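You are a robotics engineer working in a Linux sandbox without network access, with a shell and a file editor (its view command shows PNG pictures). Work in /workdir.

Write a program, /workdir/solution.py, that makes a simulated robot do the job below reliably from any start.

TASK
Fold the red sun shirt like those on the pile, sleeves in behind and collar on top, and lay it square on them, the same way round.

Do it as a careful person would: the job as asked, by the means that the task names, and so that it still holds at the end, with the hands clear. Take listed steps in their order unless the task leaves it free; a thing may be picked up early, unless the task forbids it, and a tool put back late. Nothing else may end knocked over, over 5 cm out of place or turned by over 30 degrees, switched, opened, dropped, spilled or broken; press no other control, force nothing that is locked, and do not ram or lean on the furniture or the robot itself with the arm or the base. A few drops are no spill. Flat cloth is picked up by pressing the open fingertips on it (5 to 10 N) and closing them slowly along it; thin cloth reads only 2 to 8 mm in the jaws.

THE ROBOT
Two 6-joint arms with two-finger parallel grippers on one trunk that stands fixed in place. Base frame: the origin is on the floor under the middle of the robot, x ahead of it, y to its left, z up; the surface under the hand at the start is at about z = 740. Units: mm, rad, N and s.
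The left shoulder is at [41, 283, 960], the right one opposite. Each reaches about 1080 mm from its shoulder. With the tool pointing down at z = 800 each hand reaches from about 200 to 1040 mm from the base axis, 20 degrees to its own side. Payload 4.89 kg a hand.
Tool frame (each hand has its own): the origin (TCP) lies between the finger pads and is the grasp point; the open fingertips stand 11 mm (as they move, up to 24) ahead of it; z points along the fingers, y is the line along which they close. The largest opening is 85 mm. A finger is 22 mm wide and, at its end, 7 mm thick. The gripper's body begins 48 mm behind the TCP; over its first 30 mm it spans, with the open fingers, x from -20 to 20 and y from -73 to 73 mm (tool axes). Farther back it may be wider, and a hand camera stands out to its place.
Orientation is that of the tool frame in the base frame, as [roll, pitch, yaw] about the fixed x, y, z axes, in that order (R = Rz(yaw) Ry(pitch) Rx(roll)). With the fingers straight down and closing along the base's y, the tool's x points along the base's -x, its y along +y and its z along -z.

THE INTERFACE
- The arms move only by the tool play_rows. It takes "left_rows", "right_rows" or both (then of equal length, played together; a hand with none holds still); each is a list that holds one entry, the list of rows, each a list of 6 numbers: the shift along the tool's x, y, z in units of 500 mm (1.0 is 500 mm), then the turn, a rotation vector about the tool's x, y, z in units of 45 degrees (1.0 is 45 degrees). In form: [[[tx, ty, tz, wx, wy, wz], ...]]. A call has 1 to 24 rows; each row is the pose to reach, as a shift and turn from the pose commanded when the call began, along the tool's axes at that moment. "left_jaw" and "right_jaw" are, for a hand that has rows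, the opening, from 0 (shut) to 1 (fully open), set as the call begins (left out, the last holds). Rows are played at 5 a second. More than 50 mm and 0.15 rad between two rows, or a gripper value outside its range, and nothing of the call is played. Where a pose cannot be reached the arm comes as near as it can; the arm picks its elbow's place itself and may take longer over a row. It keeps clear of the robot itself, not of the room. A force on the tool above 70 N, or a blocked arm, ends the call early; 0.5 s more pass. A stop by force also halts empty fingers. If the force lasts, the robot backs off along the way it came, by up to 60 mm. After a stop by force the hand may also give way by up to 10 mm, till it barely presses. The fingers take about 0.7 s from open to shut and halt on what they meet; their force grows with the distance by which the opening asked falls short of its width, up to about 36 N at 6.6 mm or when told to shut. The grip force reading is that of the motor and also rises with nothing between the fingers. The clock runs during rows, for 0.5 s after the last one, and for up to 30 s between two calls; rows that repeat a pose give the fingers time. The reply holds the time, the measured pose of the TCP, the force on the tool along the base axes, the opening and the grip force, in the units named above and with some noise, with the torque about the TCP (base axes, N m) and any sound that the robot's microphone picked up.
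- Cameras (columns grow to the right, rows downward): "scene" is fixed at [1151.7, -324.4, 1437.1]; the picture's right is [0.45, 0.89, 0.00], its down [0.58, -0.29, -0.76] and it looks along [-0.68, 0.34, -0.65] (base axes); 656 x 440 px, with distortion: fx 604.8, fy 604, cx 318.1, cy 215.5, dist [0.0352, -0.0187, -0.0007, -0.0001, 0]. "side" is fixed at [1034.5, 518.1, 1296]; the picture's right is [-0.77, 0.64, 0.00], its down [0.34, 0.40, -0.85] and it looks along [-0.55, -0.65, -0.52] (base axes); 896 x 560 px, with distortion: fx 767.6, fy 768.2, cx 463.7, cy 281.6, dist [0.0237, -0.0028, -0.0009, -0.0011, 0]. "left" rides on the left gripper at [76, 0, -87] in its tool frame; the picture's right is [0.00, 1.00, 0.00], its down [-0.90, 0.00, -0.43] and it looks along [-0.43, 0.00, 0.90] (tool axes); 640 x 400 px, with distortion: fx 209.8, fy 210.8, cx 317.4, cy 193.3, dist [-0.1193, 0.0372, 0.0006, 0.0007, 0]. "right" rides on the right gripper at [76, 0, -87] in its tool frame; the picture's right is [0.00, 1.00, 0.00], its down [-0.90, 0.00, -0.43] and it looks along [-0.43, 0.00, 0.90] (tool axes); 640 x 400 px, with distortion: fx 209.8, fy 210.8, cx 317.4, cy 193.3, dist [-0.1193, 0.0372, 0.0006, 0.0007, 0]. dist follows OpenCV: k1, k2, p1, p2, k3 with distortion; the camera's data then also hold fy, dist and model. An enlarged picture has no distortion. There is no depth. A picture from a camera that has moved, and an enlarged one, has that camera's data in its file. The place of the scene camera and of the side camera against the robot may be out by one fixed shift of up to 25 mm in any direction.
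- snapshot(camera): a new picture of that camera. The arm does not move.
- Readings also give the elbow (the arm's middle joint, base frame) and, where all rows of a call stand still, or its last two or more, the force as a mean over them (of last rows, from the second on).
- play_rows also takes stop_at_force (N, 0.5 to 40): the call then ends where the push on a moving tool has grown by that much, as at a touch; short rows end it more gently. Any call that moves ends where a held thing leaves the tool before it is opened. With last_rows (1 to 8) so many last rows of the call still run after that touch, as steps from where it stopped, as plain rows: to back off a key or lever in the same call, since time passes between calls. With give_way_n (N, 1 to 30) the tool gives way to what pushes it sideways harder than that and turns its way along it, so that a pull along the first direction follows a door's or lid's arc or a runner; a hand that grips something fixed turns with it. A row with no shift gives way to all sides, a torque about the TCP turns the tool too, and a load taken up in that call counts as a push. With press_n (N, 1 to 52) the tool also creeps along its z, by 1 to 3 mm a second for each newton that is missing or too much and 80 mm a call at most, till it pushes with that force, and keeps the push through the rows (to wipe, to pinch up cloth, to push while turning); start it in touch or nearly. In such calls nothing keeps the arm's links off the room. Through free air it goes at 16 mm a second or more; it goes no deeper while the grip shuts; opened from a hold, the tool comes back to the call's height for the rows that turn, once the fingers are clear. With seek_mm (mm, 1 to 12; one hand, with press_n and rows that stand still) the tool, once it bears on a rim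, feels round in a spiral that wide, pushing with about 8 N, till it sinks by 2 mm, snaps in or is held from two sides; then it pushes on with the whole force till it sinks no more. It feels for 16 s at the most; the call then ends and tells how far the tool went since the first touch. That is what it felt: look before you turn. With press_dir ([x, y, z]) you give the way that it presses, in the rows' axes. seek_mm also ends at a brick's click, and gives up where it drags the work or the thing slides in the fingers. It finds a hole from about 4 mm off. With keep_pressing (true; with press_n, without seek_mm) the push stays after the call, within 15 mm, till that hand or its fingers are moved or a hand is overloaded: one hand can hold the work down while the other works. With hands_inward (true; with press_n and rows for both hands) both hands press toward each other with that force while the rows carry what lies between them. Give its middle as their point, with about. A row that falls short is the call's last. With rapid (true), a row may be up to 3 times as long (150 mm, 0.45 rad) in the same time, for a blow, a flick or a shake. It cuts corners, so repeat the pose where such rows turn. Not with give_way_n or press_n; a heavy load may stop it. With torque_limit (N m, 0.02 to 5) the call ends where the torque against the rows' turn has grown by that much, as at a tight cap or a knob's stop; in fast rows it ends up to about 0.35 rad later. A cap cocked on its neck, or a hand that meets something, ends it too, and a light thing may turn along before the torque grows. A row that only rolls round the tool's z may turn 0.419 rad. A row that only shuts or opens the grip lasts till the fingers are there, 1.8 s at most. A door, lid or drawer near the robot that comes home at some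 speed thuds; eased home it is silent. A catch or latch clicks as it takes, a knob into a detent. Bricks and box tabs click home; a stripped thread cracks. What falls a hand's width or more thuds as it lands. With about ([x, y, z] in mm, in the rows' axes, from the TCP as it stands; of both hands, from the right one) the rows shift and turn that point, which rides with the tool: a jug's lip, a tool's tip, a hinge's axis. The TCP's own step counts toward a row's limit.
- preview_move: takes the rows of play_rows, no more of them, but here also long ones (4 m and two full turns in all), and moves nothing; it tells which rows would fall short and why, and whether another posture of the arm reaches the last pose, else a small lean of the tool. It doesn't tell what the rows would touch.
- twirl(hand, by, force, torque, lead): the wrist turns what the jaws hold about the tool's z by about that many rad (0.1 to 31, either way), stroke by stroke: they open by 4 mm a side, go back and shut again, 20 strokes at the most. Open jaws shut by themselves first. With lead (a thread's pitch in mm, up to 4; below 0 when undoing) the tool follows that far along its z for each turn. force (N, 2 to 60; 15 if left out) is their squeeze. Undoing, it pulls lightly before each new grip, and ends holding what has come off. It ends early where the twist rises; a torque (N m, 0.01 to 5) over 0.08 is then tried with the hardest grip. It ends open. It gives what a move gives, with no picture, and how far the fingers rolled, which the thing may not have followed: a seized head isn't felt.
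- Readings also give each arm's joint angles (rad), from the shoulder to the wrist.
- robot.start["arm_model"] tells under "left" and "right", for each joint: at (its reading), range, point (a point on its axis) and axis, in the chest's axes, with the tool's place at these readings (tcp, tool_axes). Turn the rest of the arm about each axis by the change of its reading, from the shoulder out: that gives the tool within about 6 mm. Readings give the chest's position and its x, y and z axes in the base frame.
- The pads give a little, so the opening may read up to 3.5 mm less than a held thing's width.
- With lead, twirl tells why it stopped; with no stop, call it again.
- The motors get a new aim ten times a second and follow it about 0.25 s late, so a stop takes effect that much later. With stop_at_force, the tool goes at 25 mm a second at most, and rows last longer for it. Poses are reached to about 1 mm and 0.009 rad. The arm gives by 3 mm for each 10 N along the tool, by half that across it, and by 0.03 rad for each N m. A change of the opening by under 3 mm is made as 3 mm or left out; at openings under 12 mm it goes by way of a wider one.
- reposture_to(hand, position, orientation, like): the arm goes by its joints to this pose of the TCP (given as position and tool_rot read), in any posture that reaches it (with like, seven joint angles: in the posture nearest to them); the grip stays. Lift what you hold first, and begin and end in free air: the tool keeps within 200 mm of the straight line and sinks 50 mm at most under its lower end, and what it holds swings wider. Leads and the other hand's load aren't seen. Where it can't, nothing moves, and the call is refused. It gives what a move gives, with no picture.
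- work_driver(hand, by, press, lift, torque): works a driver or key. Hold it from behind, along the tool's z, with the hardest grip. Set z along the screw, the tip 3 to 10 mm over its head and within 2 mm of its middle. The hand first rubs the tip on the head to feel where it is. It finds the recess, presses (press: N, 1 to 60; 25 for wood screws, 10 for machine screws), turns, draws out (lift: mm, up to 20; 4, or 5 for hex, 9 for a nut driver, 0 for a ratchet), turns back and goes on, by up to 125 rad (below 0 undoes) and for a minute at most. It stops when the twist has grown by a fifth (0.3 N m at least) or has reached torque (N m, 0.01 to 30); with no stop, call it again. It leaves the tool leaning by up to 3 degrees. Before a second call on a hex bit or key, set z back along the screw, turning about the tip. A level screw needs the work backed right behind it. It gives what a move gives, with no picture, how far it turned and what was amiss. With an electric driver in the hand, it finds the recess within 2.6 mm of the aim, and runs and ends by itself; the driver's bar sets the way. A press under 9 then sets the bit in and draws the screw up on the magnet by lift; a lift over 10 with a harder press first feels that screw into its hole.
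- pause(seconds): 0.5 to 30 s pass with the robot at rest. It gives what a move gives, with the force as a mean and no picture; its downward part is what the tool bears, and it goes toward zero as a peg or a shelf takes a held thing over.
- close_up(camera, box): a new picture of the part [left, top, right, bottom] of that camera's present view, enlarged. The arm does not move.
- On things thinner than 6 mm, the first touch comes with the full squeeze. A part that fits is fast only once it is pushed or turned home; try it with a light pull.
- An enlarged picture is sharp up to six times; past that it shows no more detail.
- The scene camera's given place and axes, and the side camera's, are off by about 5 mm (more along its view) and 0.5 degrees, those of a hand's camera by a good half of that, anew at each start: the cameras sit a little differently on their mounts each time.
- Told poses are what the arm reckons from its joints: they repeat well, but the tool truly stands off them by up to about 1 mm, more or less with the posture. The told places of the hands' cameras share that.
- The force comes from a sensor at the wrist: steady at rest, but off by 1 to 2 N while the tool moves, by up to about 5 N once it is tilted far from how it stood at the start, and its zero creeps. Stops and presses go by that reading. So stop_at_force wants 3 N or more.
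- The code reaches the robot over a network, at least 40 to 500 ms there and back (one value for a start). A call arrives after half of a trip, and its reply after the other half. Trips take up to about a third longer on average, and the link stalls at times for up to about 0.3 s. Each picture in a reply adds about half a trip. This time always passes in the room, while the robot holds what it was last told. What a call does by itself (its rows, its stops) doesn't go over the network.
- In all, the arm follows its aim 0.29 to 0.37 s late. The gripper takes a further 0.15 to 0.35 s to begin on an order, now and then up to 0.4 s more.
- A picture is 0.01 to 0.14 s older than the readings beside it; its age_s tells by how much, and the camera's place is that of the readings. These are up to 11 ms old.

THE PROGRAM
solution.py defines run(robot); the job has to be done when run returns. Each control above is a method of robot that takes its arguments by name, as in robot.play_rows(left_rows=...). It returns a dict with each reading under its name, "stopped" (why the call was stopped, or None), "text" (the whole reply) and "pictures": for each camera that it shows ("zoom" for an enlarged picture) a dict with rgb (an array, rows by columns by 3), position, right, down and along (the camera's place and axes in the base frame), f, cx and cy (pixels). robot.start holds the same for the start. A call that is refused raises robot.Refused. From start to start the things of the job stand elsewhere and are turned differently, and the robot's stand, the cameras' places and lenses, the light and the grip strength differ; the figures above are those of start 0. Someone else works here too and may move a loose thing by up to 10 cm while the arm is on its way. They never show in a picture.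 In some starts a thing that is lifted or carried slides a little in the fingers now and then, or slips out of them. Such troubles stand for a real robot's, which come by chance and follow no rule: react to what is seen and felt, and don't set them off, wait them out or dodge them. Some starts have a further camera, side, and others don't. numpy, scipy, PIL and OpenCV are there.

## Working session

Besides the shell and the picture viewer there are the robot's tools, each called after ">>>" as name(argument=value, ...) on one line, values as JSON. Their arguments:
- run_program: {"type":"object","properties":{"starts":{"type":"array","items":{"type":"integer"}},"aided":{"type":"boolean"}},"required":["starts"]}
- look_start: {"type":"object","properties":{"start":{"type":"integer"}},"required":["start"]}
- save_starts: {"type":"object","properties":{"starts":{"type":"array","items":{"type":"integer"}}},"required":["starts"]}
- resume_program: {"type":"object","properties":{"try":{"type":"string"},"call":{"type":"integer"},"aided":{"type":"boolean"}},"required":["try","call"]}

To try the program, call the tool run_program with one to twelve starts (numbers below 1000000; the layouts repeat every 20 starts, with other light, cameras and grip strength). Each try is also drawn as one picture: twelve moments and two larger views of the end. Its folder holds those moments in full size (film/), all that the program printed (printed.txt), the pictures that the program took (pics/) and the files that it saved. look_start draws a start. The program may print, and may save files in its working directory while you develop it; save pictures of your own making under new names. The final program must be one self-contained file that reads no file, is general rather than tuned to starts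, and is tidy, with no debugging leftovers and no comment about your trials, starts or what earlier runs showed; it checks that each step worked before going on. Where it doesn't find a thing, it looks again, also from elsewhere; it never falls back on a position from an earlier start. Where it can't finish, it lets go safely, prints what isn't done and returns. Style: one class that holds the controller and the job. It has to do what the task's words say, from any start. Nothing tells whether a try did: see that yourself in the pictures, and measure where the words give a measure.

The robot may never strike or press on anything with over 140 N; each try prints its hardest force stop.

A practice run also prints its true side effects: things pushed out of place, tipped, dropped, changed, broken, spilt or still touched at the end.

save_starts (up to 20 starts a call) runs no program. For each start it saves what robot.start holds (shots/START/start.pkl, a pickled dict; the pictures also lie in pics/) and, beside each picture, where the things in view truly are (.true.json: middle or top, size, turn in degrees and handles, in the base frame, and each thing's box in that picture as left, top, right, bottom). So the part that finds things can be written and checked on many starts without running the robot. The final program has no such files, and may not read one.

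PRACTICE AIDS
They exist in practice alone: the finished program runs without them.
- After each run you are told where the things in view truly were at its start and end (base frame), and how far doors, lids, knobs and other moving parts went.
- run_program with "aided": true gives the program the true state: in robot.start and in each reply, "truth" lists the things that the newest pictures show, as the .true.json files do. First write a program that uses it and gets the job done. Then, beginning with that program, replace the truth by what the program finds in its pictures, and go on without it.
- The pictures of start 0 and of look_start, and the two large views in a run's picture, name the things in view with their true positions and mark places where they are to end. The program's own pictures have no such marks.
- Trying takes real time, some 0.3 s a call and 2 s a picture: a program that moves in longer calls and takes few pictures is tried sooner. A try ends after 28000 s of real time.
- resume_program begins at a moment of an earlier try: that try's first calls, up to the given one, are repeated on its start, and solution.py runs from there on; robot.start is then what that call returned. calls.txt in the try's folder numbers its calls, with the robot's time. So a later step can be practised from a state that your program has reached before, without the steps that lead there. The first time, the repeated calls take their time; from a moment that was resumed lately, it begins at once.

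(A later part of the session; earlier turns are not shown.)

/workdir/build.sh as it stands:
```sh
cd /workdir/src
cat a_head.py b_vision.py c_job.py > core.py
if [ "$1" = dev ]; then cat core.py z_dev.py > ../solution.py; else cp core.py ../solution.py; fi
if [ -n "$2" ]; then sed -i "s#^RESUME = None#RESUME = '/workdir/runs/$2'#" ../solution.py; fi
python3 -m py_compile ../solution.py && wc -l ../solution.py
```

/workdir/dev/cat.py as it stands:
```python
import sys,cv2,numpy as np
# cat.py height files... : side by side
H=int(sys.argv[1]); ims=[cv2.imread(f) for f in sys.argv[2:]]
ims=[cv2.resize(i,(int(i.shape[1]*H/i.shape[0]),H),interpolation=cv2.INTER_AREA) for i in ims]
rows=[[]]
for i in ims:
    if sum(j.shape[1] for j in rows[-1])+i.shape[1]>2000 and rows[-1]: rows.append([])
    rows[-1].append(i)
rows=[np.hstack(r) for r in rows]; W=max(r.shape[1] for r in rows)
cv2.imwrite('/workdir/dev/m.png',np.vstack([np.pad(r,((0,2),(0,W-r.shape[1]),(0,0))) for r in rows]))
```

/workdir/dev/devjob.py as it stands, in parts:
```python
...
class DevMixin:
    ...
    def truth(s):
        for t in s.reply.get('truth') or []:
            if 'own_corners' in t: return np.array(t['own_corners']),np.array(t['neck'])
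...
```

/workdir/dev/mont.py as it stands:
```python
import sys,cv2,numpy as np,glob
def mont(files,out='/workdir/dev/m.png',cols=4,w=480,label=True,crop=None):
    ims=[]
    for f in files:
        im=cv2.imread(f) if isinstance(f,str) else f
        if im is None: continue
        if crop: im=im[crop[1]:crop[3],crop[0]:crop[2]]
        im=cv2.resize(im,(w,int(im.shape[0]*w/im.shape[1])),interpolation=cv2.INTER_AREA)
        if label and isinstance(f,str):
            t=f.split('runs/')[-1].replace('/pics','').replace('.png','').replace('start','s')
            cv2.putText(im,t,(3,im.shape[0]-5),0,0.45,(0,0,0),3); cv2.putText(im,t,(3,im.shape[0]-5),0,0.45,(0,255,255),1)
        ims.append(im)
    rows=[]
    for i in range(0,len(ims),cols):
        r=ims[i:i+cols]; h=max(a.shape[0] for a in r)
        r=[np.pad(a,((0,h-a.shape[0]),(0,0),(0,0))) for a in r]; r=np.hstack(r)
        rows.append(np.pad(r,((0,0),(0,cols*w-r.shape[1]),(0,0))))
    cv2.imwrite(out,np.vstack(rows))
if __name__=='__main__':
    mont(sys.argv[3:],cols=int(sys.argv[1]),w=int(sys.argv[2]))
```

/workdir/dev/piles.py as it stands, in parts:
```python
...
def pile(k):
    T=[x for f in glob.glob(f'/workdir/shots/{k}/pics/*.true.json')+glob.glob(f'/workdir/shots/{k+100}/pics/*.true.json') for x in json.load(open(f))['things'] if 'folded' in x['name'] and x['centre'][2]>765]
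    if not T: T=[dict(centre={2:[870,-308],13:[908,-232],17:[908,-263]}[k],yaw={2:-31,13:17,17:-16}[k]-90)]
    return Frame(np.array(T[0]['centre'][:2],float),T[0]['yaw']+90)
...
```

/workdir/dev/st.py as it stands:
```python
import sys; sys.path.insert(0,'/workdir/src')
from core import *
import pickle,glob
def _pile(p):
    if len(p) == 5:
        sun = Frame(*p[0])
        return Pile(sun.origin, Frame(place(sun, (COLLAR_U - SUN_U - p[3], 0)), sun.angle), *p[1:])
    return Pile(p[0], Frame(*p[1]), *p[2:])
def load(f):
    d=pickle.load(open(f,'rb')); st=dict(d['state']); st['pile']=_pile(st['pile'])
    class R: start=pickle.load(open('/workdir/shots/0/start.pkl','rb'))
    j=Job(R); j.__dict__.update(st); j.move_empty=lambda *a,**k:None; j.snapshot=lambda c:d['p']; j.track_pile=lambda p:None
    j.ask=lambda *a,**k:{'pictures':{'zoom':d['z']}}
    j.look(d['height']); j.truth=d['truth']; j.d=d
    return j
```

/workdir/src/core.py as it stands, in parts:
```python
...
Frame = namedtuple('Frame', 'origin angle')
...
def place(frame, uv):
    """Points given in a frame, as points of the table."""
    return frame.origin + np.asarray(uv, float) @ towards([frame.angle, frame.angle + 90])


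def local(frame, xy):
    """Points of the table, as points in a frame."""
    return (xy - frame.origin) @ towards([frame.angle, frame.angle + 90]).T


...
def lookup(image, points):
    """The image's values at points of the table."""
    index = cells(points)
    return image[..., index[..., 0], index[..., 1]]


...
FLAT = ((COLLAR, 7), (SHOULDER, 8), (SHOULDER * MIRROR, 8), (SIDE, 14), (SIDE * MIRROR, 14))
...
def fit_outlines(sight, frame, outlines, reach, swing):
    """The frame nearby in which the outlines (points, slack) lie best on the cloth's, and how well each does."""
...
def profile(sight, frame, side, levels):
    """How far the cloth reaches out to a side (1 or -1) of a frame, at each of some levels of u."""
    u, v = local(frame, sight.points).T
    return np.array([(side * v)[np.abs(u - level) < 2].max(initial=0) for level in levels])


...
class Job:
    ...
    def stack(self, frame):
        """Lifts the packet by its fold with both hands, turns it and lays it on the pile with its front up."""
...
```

>>> run_program(starts=[16,8,1,3], aided=true)

```text
start 16: the program ran to its end; ended at 376 s after 175 calls; force stops 0; side effects: none; picture: runs/033_start16/film.png
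truly, at the start (base frame, mm): red sun shirt middle [822.0, 9.0, 766.0], its own corners (two of the hem, then the upper outer ends) [[840.0, 1.0, 741.0], [806.0, 60.0, 741.0], [784.0, 96.0, 745.0], [888.0, -64.0, 741.0]], the middle of its top edge [822.0, 124.0, 741.0], 24% lying open; folded sun shirt middle [926.0, -302.0, 771.0], turned -107.0 degrees
truly, at the end (base frame, mm): red sun shirt middle [929.0, -300.0, 797.0], its own corners (two of the hem, then the upper outer ends) [[1027.0, -274.0, 787.0], [1005.0, -338.0, 787.0], [989.0, -303.0, 808.0], [976.0, -237.0, 802.0]], the middle of its top edge [1038.0, -323.0, 784.0], 28% lying open; folded sun shirt middle [931.0, -295.0, 771.0], turned -102.0 degrees; folded sun shirt middle [924.0, -304.0, 750.0], turned -105.0 degrees

start 8: the program ran to its end; ended at 350 s after 138 calls; force stops 0; side effects: none; picture: runs/033_start8/film.png
truly, at the start (base frame, mm): red sun shirt middle [822.0, 9.0, 766.0], its own corners (two of the hem, then the upper outer ends) [[840.0, 1.0, 741.0], [806.0, 60.0, 741.0], [784.0, 96.0, 745.0], [888.0, -64.0, 741.0]], the middle of its top edge [822.0, 124.0, 741.0], 24% lying open; folded sun shirt middle [810.0, -255.0, 771.0], turned -63.0 degrees; folded sun shirt middle [823.0, -261.0, 750.0], turned -65.0 degrees
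truly, at the end (base frame, mm): red sun shirt middle [799.0, -265.0, 797.0], its own corners (two of the hem, then the upper outer ends) [[845.0, -131.0, 776.0], [897.0, -276.0, 783.0], [843.0, -275.0, 793.0], [824.0, -199.0, 796.0]], the middle of its top edge [902.0, -218.0, 783.0], 29% lying open; folded sun shirt middle [810.0, -255.0, 771.0], turned -63.0 degrees; folded sun shirt middle [823.0, -261.0, 750.0], turned -65.0 degrees

start 1: the program ran to its end; ended at 362 s after 155 calls; force stops 0; side effects: none; picture: runs/033_start1/film.png
truly, at the start (base frame, mm): red sun shirt middle [822.0, 9.0, 766.0], its own corners (two of the hem, then the upper outer ends) [[840.0, 1.0, 741.0], [806.0, 60.0, 741.0], [784.0, 96.0, 745.0], [888.0, -64.0, 741.0]], the middle of its top edge [822.0, 124.0, 741.0], 24% lying open; folded sun shirt middle [831.0, -305.0, 771.0], turned -92.0 degrees; folded sun shirt middle [842.0, -315.0, 750.0], turned -94.0 degrees
truly, at the end (base frame, mm): red sun shirt middle [813.0, -300.0, 798.0], its own corners (two of the hem, then the upper outer ends) [[906.0, -224.0, 786.0], [869.0, -345.0, 787.0], [867.0, -311.0, 808.0], [848.0, -336.0, 799.0]], the middle of its top edge [929.0, -293.0, 783.0], 28% lying open; folded sun shirt middle [829.0, -301.0, 771.0], turned -89.0 degrees; folded sun shirt middle [835.0, -311.0, 750.0], turned -93.0 degrees

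start 3: the program ran to its end; ended at 528 s after 217 calls; force stops 0; side effects: none; picture: runs/033_start3/film.png
truly, at the start (base frame, mm): red sun shirt middle [822.0, 9.0, 766.0], its own corners (two of the hem, then the upper outer ends) [[840.0, 1.0, 741.0], [806.0, 60.0, 741.0], [784.0, 96.0, 745.0], [888.0, -64.0, 741.0]], the middle of its top edge [822.0, 124.0, 741.0], 24% lying open; folded sun shirt middle [871.0, -261.0, 771.0], turned -84.0 degrees; folded sun shirt middle [885.0, -264.0, 750.0], turned -87.0 degrees
truly, at the end (base frame, mm): red sun shirt middle [873.0, -251.0, 796.0], its own corners (two of the hem, then the upper outer ends) [[940.0, -172.0, 784.0], [967.0, -285.0, 791.0], [913.0, -246.0, 796.0], [891.0, -179.0, 808.0]], the middle of its top edge [986.0, -232.0, 782.0], 30% lying open; folded sun shirt middle [875.0, -257.0, 771.0], turned -82.0 degrees; folded sun shirt middle [884.0, -260.0, 750.0], turned -85.0 degrees
```

```bash
cd /workdir/dev; for k in 16 8 1 3; do echo == $k; grep -E "^LOOK|^made|TROUBLE|STACK|END|cuff_in True|Error" ../runs/033_start$k/log.txt | cut -c1-200; done
```

```text
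== 16
STACK ([889, -291], -16.1, np.float64(36.0))
LOOK 2 call 13 t 13.9 None / flat -3.78 [796, 138] 65 sleeves [('0.05', [787, 127]), ('0.02', [725, 28])] 
LOOK 3 call 24 t 38.7 strip sun/letters flat -5.00 [771, 491] 77 sleeves [('0.03', [800, 79]), ('0.02', [775, 459])] 
LOOK 4 call 39 t 72.3 pair sun/ flat -5.00 [629, 347] 66 sleeves [('0.09', [923, 220]), ('0.06', [901, -57])] hem 0.98 -4
LOOK 5 call 55 t 115.6 hem / flat 0.75 [867, 337] 86 sleeves [('0.09', [981, -72]), ('0.07', [702, 293])] hem 1.00 -95
LOOK 6 call 71 t 155.5 hem / flat 0.68 [854, 331] 89 sleeves [('0.08', [698, -58]), ('0.05', [985, -72])] hem 0.99 -93
LOOK 7 call 87 t 196.1 hem / flat 0.92 [897, 330] 83 sleeves [('0.06', [709, 284]), ('0.06', [708, -52])] hem 0.96 -94
LOOK 8 call 105 t 235.4 fold
made 1 [95. 96. 97. 98. 96. 95. 95. 93. 92. 90. 88. 86. 84. 82. 82. 81. 80. 79.]
LOOK 9 call 121 t 271.4 fold
made -1 [82. 86. 85. 85. 84. 83. 83. 83. 84. 85. 86. 86. 86. 86. 86. 85. 83. 81.]
LOOK 10 call 133 t 299.0 fold
STACK ([769, -257], -15.0, np.float64(35.0))
LOOK 12 call 148 t 321.8 fold
STACK ([772, -266], -16.6, np.float64(71.5))
END t 375.4 size (np.float64(218.92302837261875), np.float64(186.4323175247055), np.float64(16.318268055055476)) edges 628.25 571.5
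== 8
STACK ([779, -274], 28.2, np.float64(31.0))
LOOK 2 call 13 t 16.4 None / flat -3.79 [797, 140] 65 sleeves [('0.06', [791, 129]), ('0.04', [726, 35])] 
LOOK 3 call 24 t 48.4 strip /letters flat -2.98 [774, 487] 112 sleeves [('0.05', [811, 77]), ('0.01', [808, 466])] 
LOOK 4 call 39 t 92.1 pair sun/letters flat -1.68 [722, 480] 101 sleeves [('0.72', [932, 105]), ('0.13', [655, 470])] hem 0.08 18
LOOK 5 call 54 t 133.9 pair / flat -0.78 [745, 448] 100 sleeves [('0.24', [925, 36]), ('0.07', [944, 316])] hem 0.98 -4
LOOK 6 call 70 t 179.2 hem / flat 0.89 [876, 359] 86 sleeves [('0.14', [705, -38]), ('0.09', [991, -55])] hem 1.00 -93
LOOK 7 call 88 t 223.5 fold
made 1 [89. 92. 92. 92. 92. 92. 93. 93. 93. 91. 91. 91. 90. 88. 88. 90. 88. 88.]
LOOK 8 call 100 t 256.1 fold
made -1 [91. 91. 91. 91. 90. 89. 87. 87. 88. 88. 88. 88. 88. 87. 87. 84. 82. 81.]
LOOK 9 call 112 t 291.3 fold
LOOK 10 call 115 t 294.2 fold
STACK ([792, -277], 23.1, np.float64(65.0))
END t 348.3 size (np.float64(214.6020428766862), np.float64(195.25433367116068), np.float64(3.221060668532786)) edges 628.25 578.25
== 1
STACK ([789, -304], -0.4, np.float64(43.0))
LOOK 2 call 13 t 15.0 None / flat -3.75 [795, 137] 65 sleeves [('0.07', [791, 127]), ('0.03', [727, 32])] 
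LOOK 3 call 24 t 44.2 strip sun/letters flat -5.00 [775, 450] 74 sleeves [('0.02', [785, 466]), ('0.02', [812, 96])] 
LOOK 4 call 39 t 84.8 pair sun/ flat -5.00 [633, 300] 70 sleeves [('0.10', [910, 213]), ('0.09', [912, -66])] hem 0.96 0
LOOK 5 call 55 t 133.9 hem / flat 0.38 [879, 331] 86 sleeves [('0.62', [1094, 223]), ('0.11', [986, -79])] hem 1.00 -97
LOOK 6 call 71 t 181.7 hem / flat 0.87 [881, 333] 86 sleeves [('0.67', [1099, 219]), ('0.12', [719, -49])] hem 0.93 -95
LOOK 7 call 89 t 224.8 fold
made 1 [103. 103. 102. 102. 101.  99.  99.  99.  97.  96.  96.  94.  92.  90.
LOOK 8 call 101 t 254.6 fold
made -1 [80. 80. 79. 80. 79. 79. 80. 81. 80. 80. 81. 81. 82. 81. 81. 80. 79. 78.]
LOOK 9 call 113 t 282.7 fold
STACK ([773, -304], -0.0, np.float64(42.5))
LOOK 11 call 128 t 306.9 fold
STACK ([783, -306], -1.5, np.float64(86.5))
END t 361.1 size (np.float64(216.07286939651104), np.float64(193.53921577275162), np.float64(9.040606699373761)) edges 632.0 567.75
== 3
STACK ([836, -264], 5.9, np.float64(31.5))
LOOK 2 call 13 t 16.6 None / flat -3.77 [789, 137] 66 sleeves [('0.05', [787, 124]), ('0.04', [720, 31])] 
LOOK 3 call 24 t 41.7 strip sun/letters flat -5.00 [759, 468] 79 sleeves [('0.07', [833, 95]), ('0.01', [807, 464])] 
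LOOK 4 call 39 t 81.5 pair sun/letters flat -1.62 [724, 349] 89 sleeves [('0.49', [857, -29]), ('0.27', [654, 351])] hem 0.16 -26
LOOK 5 call 54 t 121.8 pair / flat -0.77 [720, 342] 104 sleeves [('0.10', [922, 5]), ('0.09', [930, 274])] hem 1.00 -1
LOOK 6 call 70 t 166.5 hem / flat 0.77 [875, 331] 85 sleeves [('0.72', [648, 256]), ('0.36', [1090, 220])] hem 1.00 -95
LOOK 7 call 86 t 210.2 hem / flat 0.78 [852, 329] 86 sleeves [('0.08', [692, -52]), ('0.07', [968, -77])] hem 0.98 -95
LOOK 8 call 102 t 257.1 hem / flat 0.76 [858, 335] 88 sleeves [('0.10', [702, -55]), ('0.06', [979, -74])] hem 0.90 -94
LOOK 9 call 117 t 299.7 pair / flat 0.11 [698, 268] 109 sleeves [('0.28', [696, -88]), ('0.06', [983, 269])] hem 1.00 0
LOOK 10 call 133 t 343.0 hem / flat 0.94 [867, 338] 86 sleeves [('0.61', [639, 256]), ('0.07', [981, -73])] hem 1.00 -94
LOOK 11 call 151 t 386.3 fold
made 1 [100. 102. 102. 102. 103. 101. 102. 102. 100.  99.  99.  98.  98.  97.
LOOK 12 call 163 t 419.1 fold
made -1 [80. 81. 81. 80. 80. 80. 81. 82. 83. 84. 84. 83. 83. 83. 82. 81. 80. 78.]
LOOK 13 call 175 t 447.1 fold
STACK ([819, -266], 6.5, np.float64(32.0))
LOOK 15 call 190 t 470.8 fold
STACK ([835, -262], 6.3, np.float64(67.5))
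END t 527.5 size (np.float64(219.6736938142616), np.float64(194.2888087480488), np.float64(19.18781571295763)) edges 623.75 570.0
```

```bash
cd /workdir/dev; python3 crop.py -450 40 -260 290 1.45 5 033_start16:7,8,9,10 033_start16:7-,5 033_start8:6,7,8,9 033_start16:6 033_start1:6,7,8,9 033_start1:5 033_start3:10,11,12,13 033_start3:6; cp m.png m1.png; python3 cat.py 330 ../runs/033_start{16,8,1,3}/s0{1,2,3}_*.png
```

```text
(no output)
```

View /workdir/dev/m1.png

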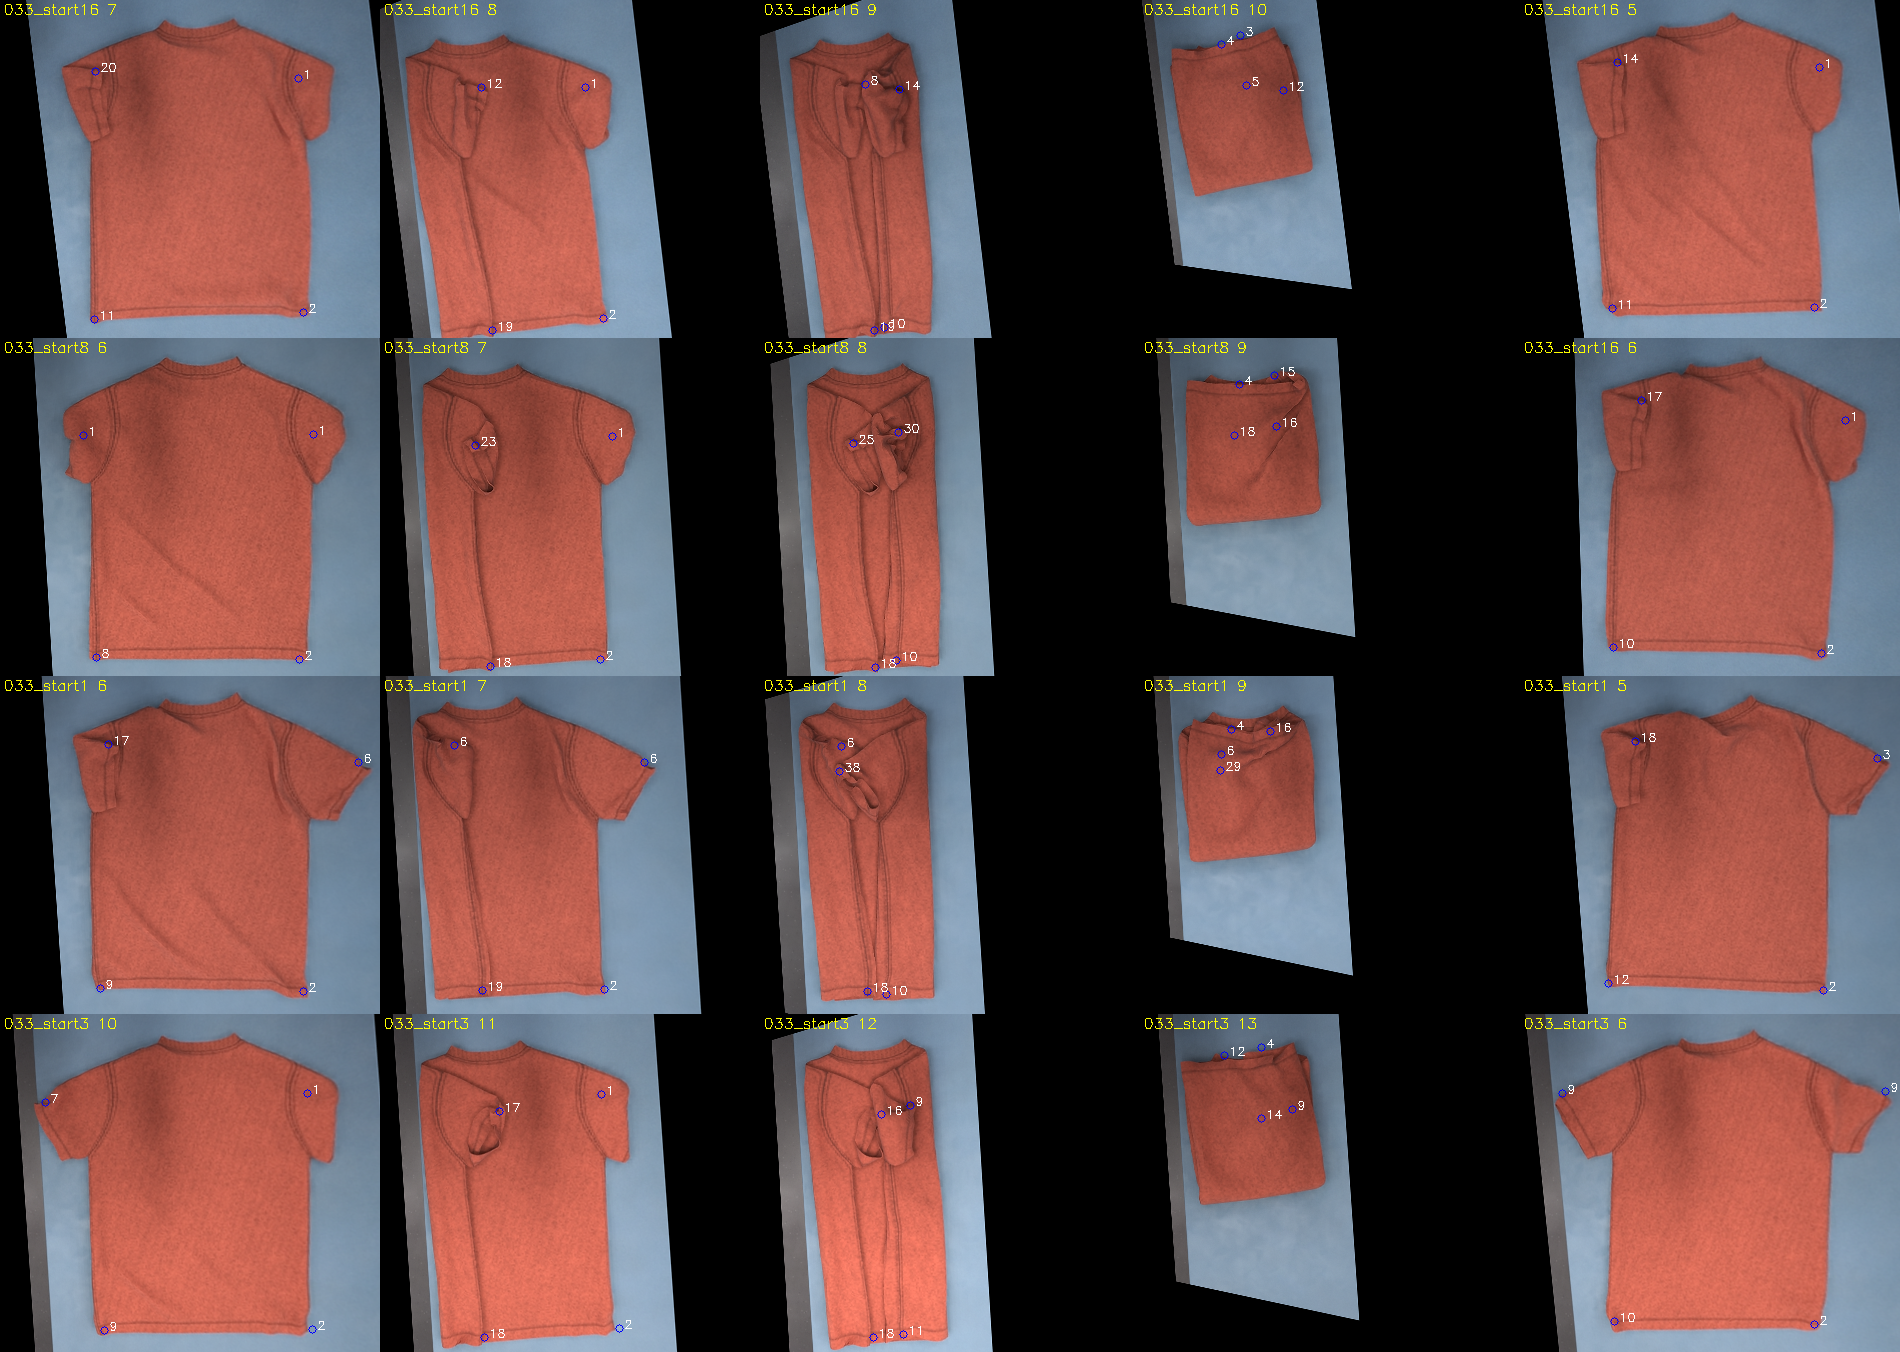

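View /workdir/dev/m.png

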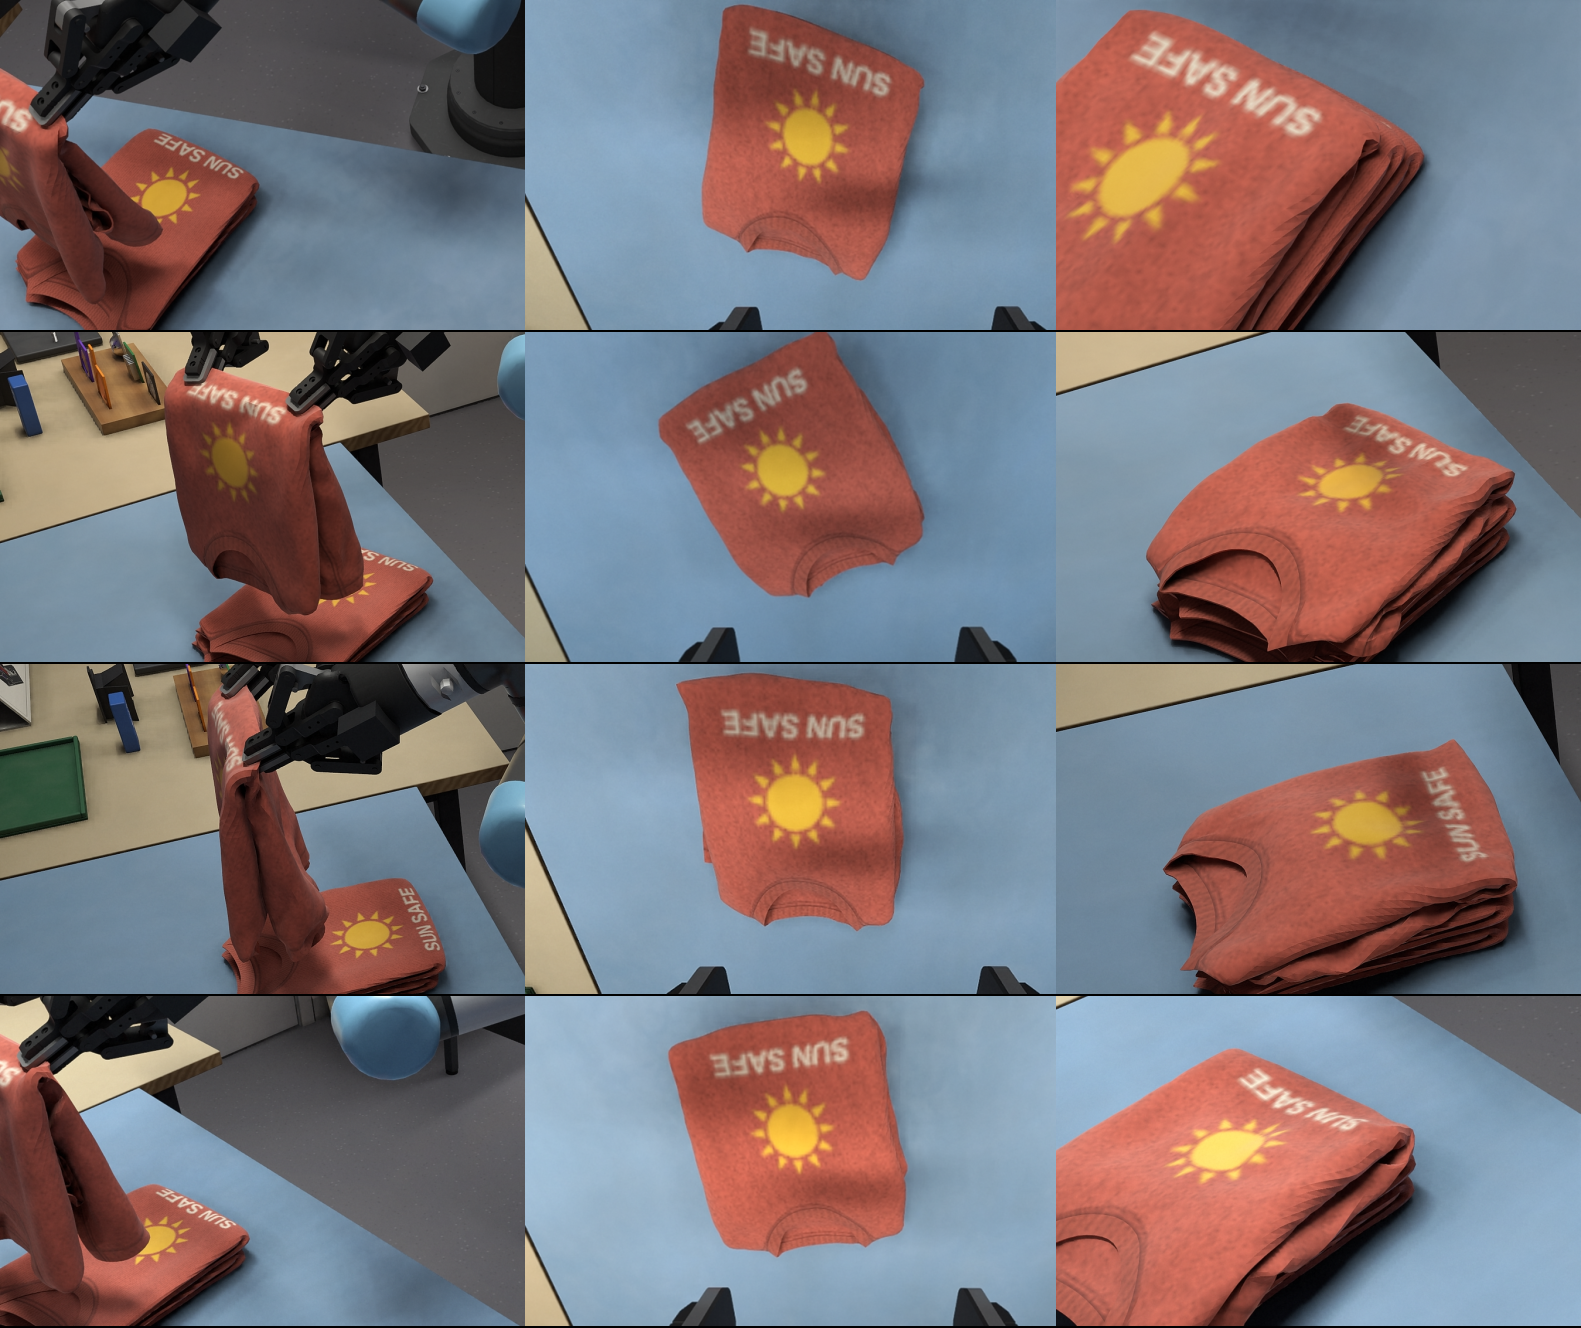

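```bash
cd /workdir
bash build.sh >/dev/null; cd dev; grep -h "^made" -A1 ../runs/033_start{1,3}/log.txt | grep -v ">" | cut -c1-120; grep -h TRUTH ../runs/033_start*/log.txt | grep -o "top_z.\{8\}"; python3 - <<'E'
from st import *
for f in ['033_start16/st05','033_start16/st06','033_start16/st07','033_start8/st06','033_start1/st05','033_start1/st06','033_start3/st06','033_start3/st07','033_start3/st08','033_start3/st10']:
    j=load('/workdir/runs/%s.pkl'%f); sight=j.sight
    top = sight.points[sight.points[:, 1] > sight.points[:, 1].max() - 50]
    frame, fits = fit_outlines(sight, Frame(np.array([top[:, 0].mean(), top[:, 1].max() - 20]), 90), FLAT, 45, 21)
    u, v = local(frame, sight.points).T
    hem = u[np.abs(v) < 100].min(initial=0)
    creases = lookup(sight.seams, place(frame, np.stack(np.mgrid[-220:-45:3, -75:76:3], -1))).max(0).mean()
    sleeves = min(profile(sight, frame, side, range(-160, -50, 10)).max() for side in (1, -1))
    print(f,fits.round(2),round(hem),round(creases,3),round(sleeves),'neck',local(frame,np.array(j.truth['neck'][:2])).round(),profile(sight,frame,1,(-200,-300,-400)).round(),profile(sight,frame,-1,(-200,-300,-400)).round())
E
```

```text
made 1 [103. 103. 102. 102. 101.  99.  99.  99.  97.  96.  96.  94.  92.  90.
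  90.  89.  89.  87.]
--
made -1 [80. 80. 79. 80. 79. 79. 80. 81. 80. 80. 81. 81. 82. 81. 81. 80. 79. 78.]
  < fold_sides [[750, 333], 88.5]
--
made 1 [100. 102. 102. 102. 103. 101. 102. 102. 100.  99.  99.  98.  98.  97.
  95.  96.  96.  96.]
--
made -1 [80. 81. 81. 80. 80. 80. 81. 82. 83. 84. 84. 83. 83. 83. 82. 81. 80. 78.]
  < fold_sides [[737, 333], 91.0]
top_z': 821.0
top_z': 822.0
top_z': 818.0
top_z': 820.0
033_start16/st05 [0.76 0.75 0.87 0.93 0.98] -420 0.009 177 neck [ 2. -0.] [160. 161. 157.] [153. 156. 155.]
033_start16/st06 [0.73 0.73 0.97 0.79 0.88] -418 0.008 170 neck [  1. -11.] [158. 164. 163.] [161. 162. 152.]
033_start16/st07 [0.92 0.93 0.98 0.97 0.97] -421 0.006 193 neck [3. 0.] [159. 158. 159.] [157. 159. 157.]
033_start8/st06 [0.97 0.99 0.99 0.96 0.95] -425 0.022 198 neck [-1. -4.] [157. 158. 161.] [161. 160. 155.]
033_start1/st05 [0.38 0.63 0.85 0.95 0.98] -418 0.015 169 neck [-11.   8.] [154. 159. 164.] [156. 154. 152.]
033_start1/st06 [0.87 0.93 0.98 0.98 0.97] -414 0.009 183 neck [3. 2.] [159. 158. 154.] [157. 155. 153.]
033_start3/st06 [0.77 0.92 0.89 0.92 0.98] -418 0.004 239 neck [ 5. -4.] [157. 160. 163.] [159. 155. 147.]
033_start3/st07 [0.85 0.78 0.96 0.96 0.93] -407 0.01 180 neck [  6. -15.] [156. 160. 155.] [163. 158. 155.]
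033_start3/st08 [0.76 0.8  0.97 0.96 0.92] -414 0.008 193 neck [  4. -17.] [156. 160. 157.] [164. 159. 151.]
033_start3/st10 [0.94 0.94 0.97 0.95 0.99] -423 0.007 200 neck [ 5. -5.] [161. 158. 155.] [158. 156. 155.]
```

```bash
cd /workdir/dev; python3 crop.py -110 35 -170 170 0.55 3 033_start16:5 033_start16:6 033_start16:7 033_start8:6 033_start1:5 033_start1:6 033_start3:6 033_start3:7 033_start3:8 033_start3:10 032_start16:5 032_start1:5; grep -A3 "> hang" ../runs/033_start3/log.txt | head -0; grep -B22 "LOOK 7" ../runs/033_start3/log.txt | cut -c1-170
```

```text
    play 66 2  t 159.8 L [972, -78, 15] yaw-95 lean35 e1 w35.9 R [691, -53, 15] yaw-85 lean16 e1 w36.3  real 9
    play 67 2  t 161.2 L [971, -78, 84] yaw-95 lean35 e1 w35.9 R [692, -53, 85] yaw-85 lean16 e1 w36.3  real 5
    play 68 18  t 166.5 L [798, 199, 429] yaw0 lean8 e2 w84.6 R [757, -331, 249] yaw-0 lean0 e3 w85.0  real 4
LOOK 6 call 70 t 166.5 hem / flat 0.77 [875, 331] 85 sleeves [('0.72', [648, 256]), ('0.36', [1090, 220])] hem 1.00 -95
  truth [[973, -91], [685, -59], [641, 277], [1107, 237]] [879, 336, 742] 0.95
  > lay_by_hem [-94.9, np.False_]
  > hang [[968, -84], [689, -60]]
    play 71 12  t 171.5 L [966, -87, 84] yaw-55 lean40 e3 w26.1 R [691, -57, 85] yaw-85 lean5 e2 w26.1  real 4
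    play 72 2  t 172.7 L [964, -87, 29] yaw-55 lean40 e1 w26.1 R [689, -57, 29] yaw-85 lean5 e1 w26.1  real 2
    play 73 3 {'stop_at_force': 4} t 174.8 L [964, -87, 10] yaw-55 lean40 e14 w26.1  real 8
    play 74 2 {'press_n': 6} t 176.4 L [964, -87, 10] yaw-55 lean40 e1 w2.3  real 10
    play 75 3 {'stop_at_force': 4} t 178.6 R [689, -57, 4] yaw-85 lean5 e9 w26.5  real 10
    play 76 2 {'press_n': 6} t 180.8 R [689, -57, 4] yaw-85 lean5 e1 w2.3  real 11
    play 77 19  t 185.6 L [791, 223, 454] yaw35 lean11 e4 w2.0 R [774, -34, 452] yaw5 lean15 e4 w2.3  real 27
    play 78 7 {'stop_at_force': 3} t 187.8 L [797, 246, 455] yaw35 lean11 e123 w2.0 R [770, -57, 456] yaw5 lean15 e122 w2.3  real 11
  < hang ['..', 146.4]
    play 79 24  t 194.6 L [1017, 371, 193] yaw-55 lean21 e3 w2.0 R [728, 395, 191] yaw-85 lean50 e3 w2.3  real 33
    play 80 24  t 200.5 L [989, 20, 70] yaw-55 lean32 e3 w2.0 R [693, 46, 69] yaw-85 lean5 e2 w2.3  real 33
    play 81 4  t 202.9 L [979, -78, 14] yaw-55 lean43 e2 w2.0 R [684, -52, 14] yaw-85 lean5 e3 w2.3  real 18
    play 82 2  t 204.8 L [979, -78, 15] yaw-55 lean43 e0 w35.9 R [684, -52, 14] yaw-85 lean5 e0 w36.3  real 10
    play 83 2  t 206.9 L [979, -78, 84] yaw-55 lean43 e1 w35.9 R [684, -53, 85] yaw-85 lean5 e1 w36.3  real 4
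    play 84 12  t 210.2 L [796, 200, 429] yaw-0 lean8 e4 w85.0 R [759, -332, 249] yaw0 lean0 e2 w85.0  real 4
LOOK 7 call 86 t 210.2 hem / flat 0.78 [852, 329] 86 sleeves [('0.08', [692, -52]), ('0.07', [968, -77])] hem 0.98 -95
```

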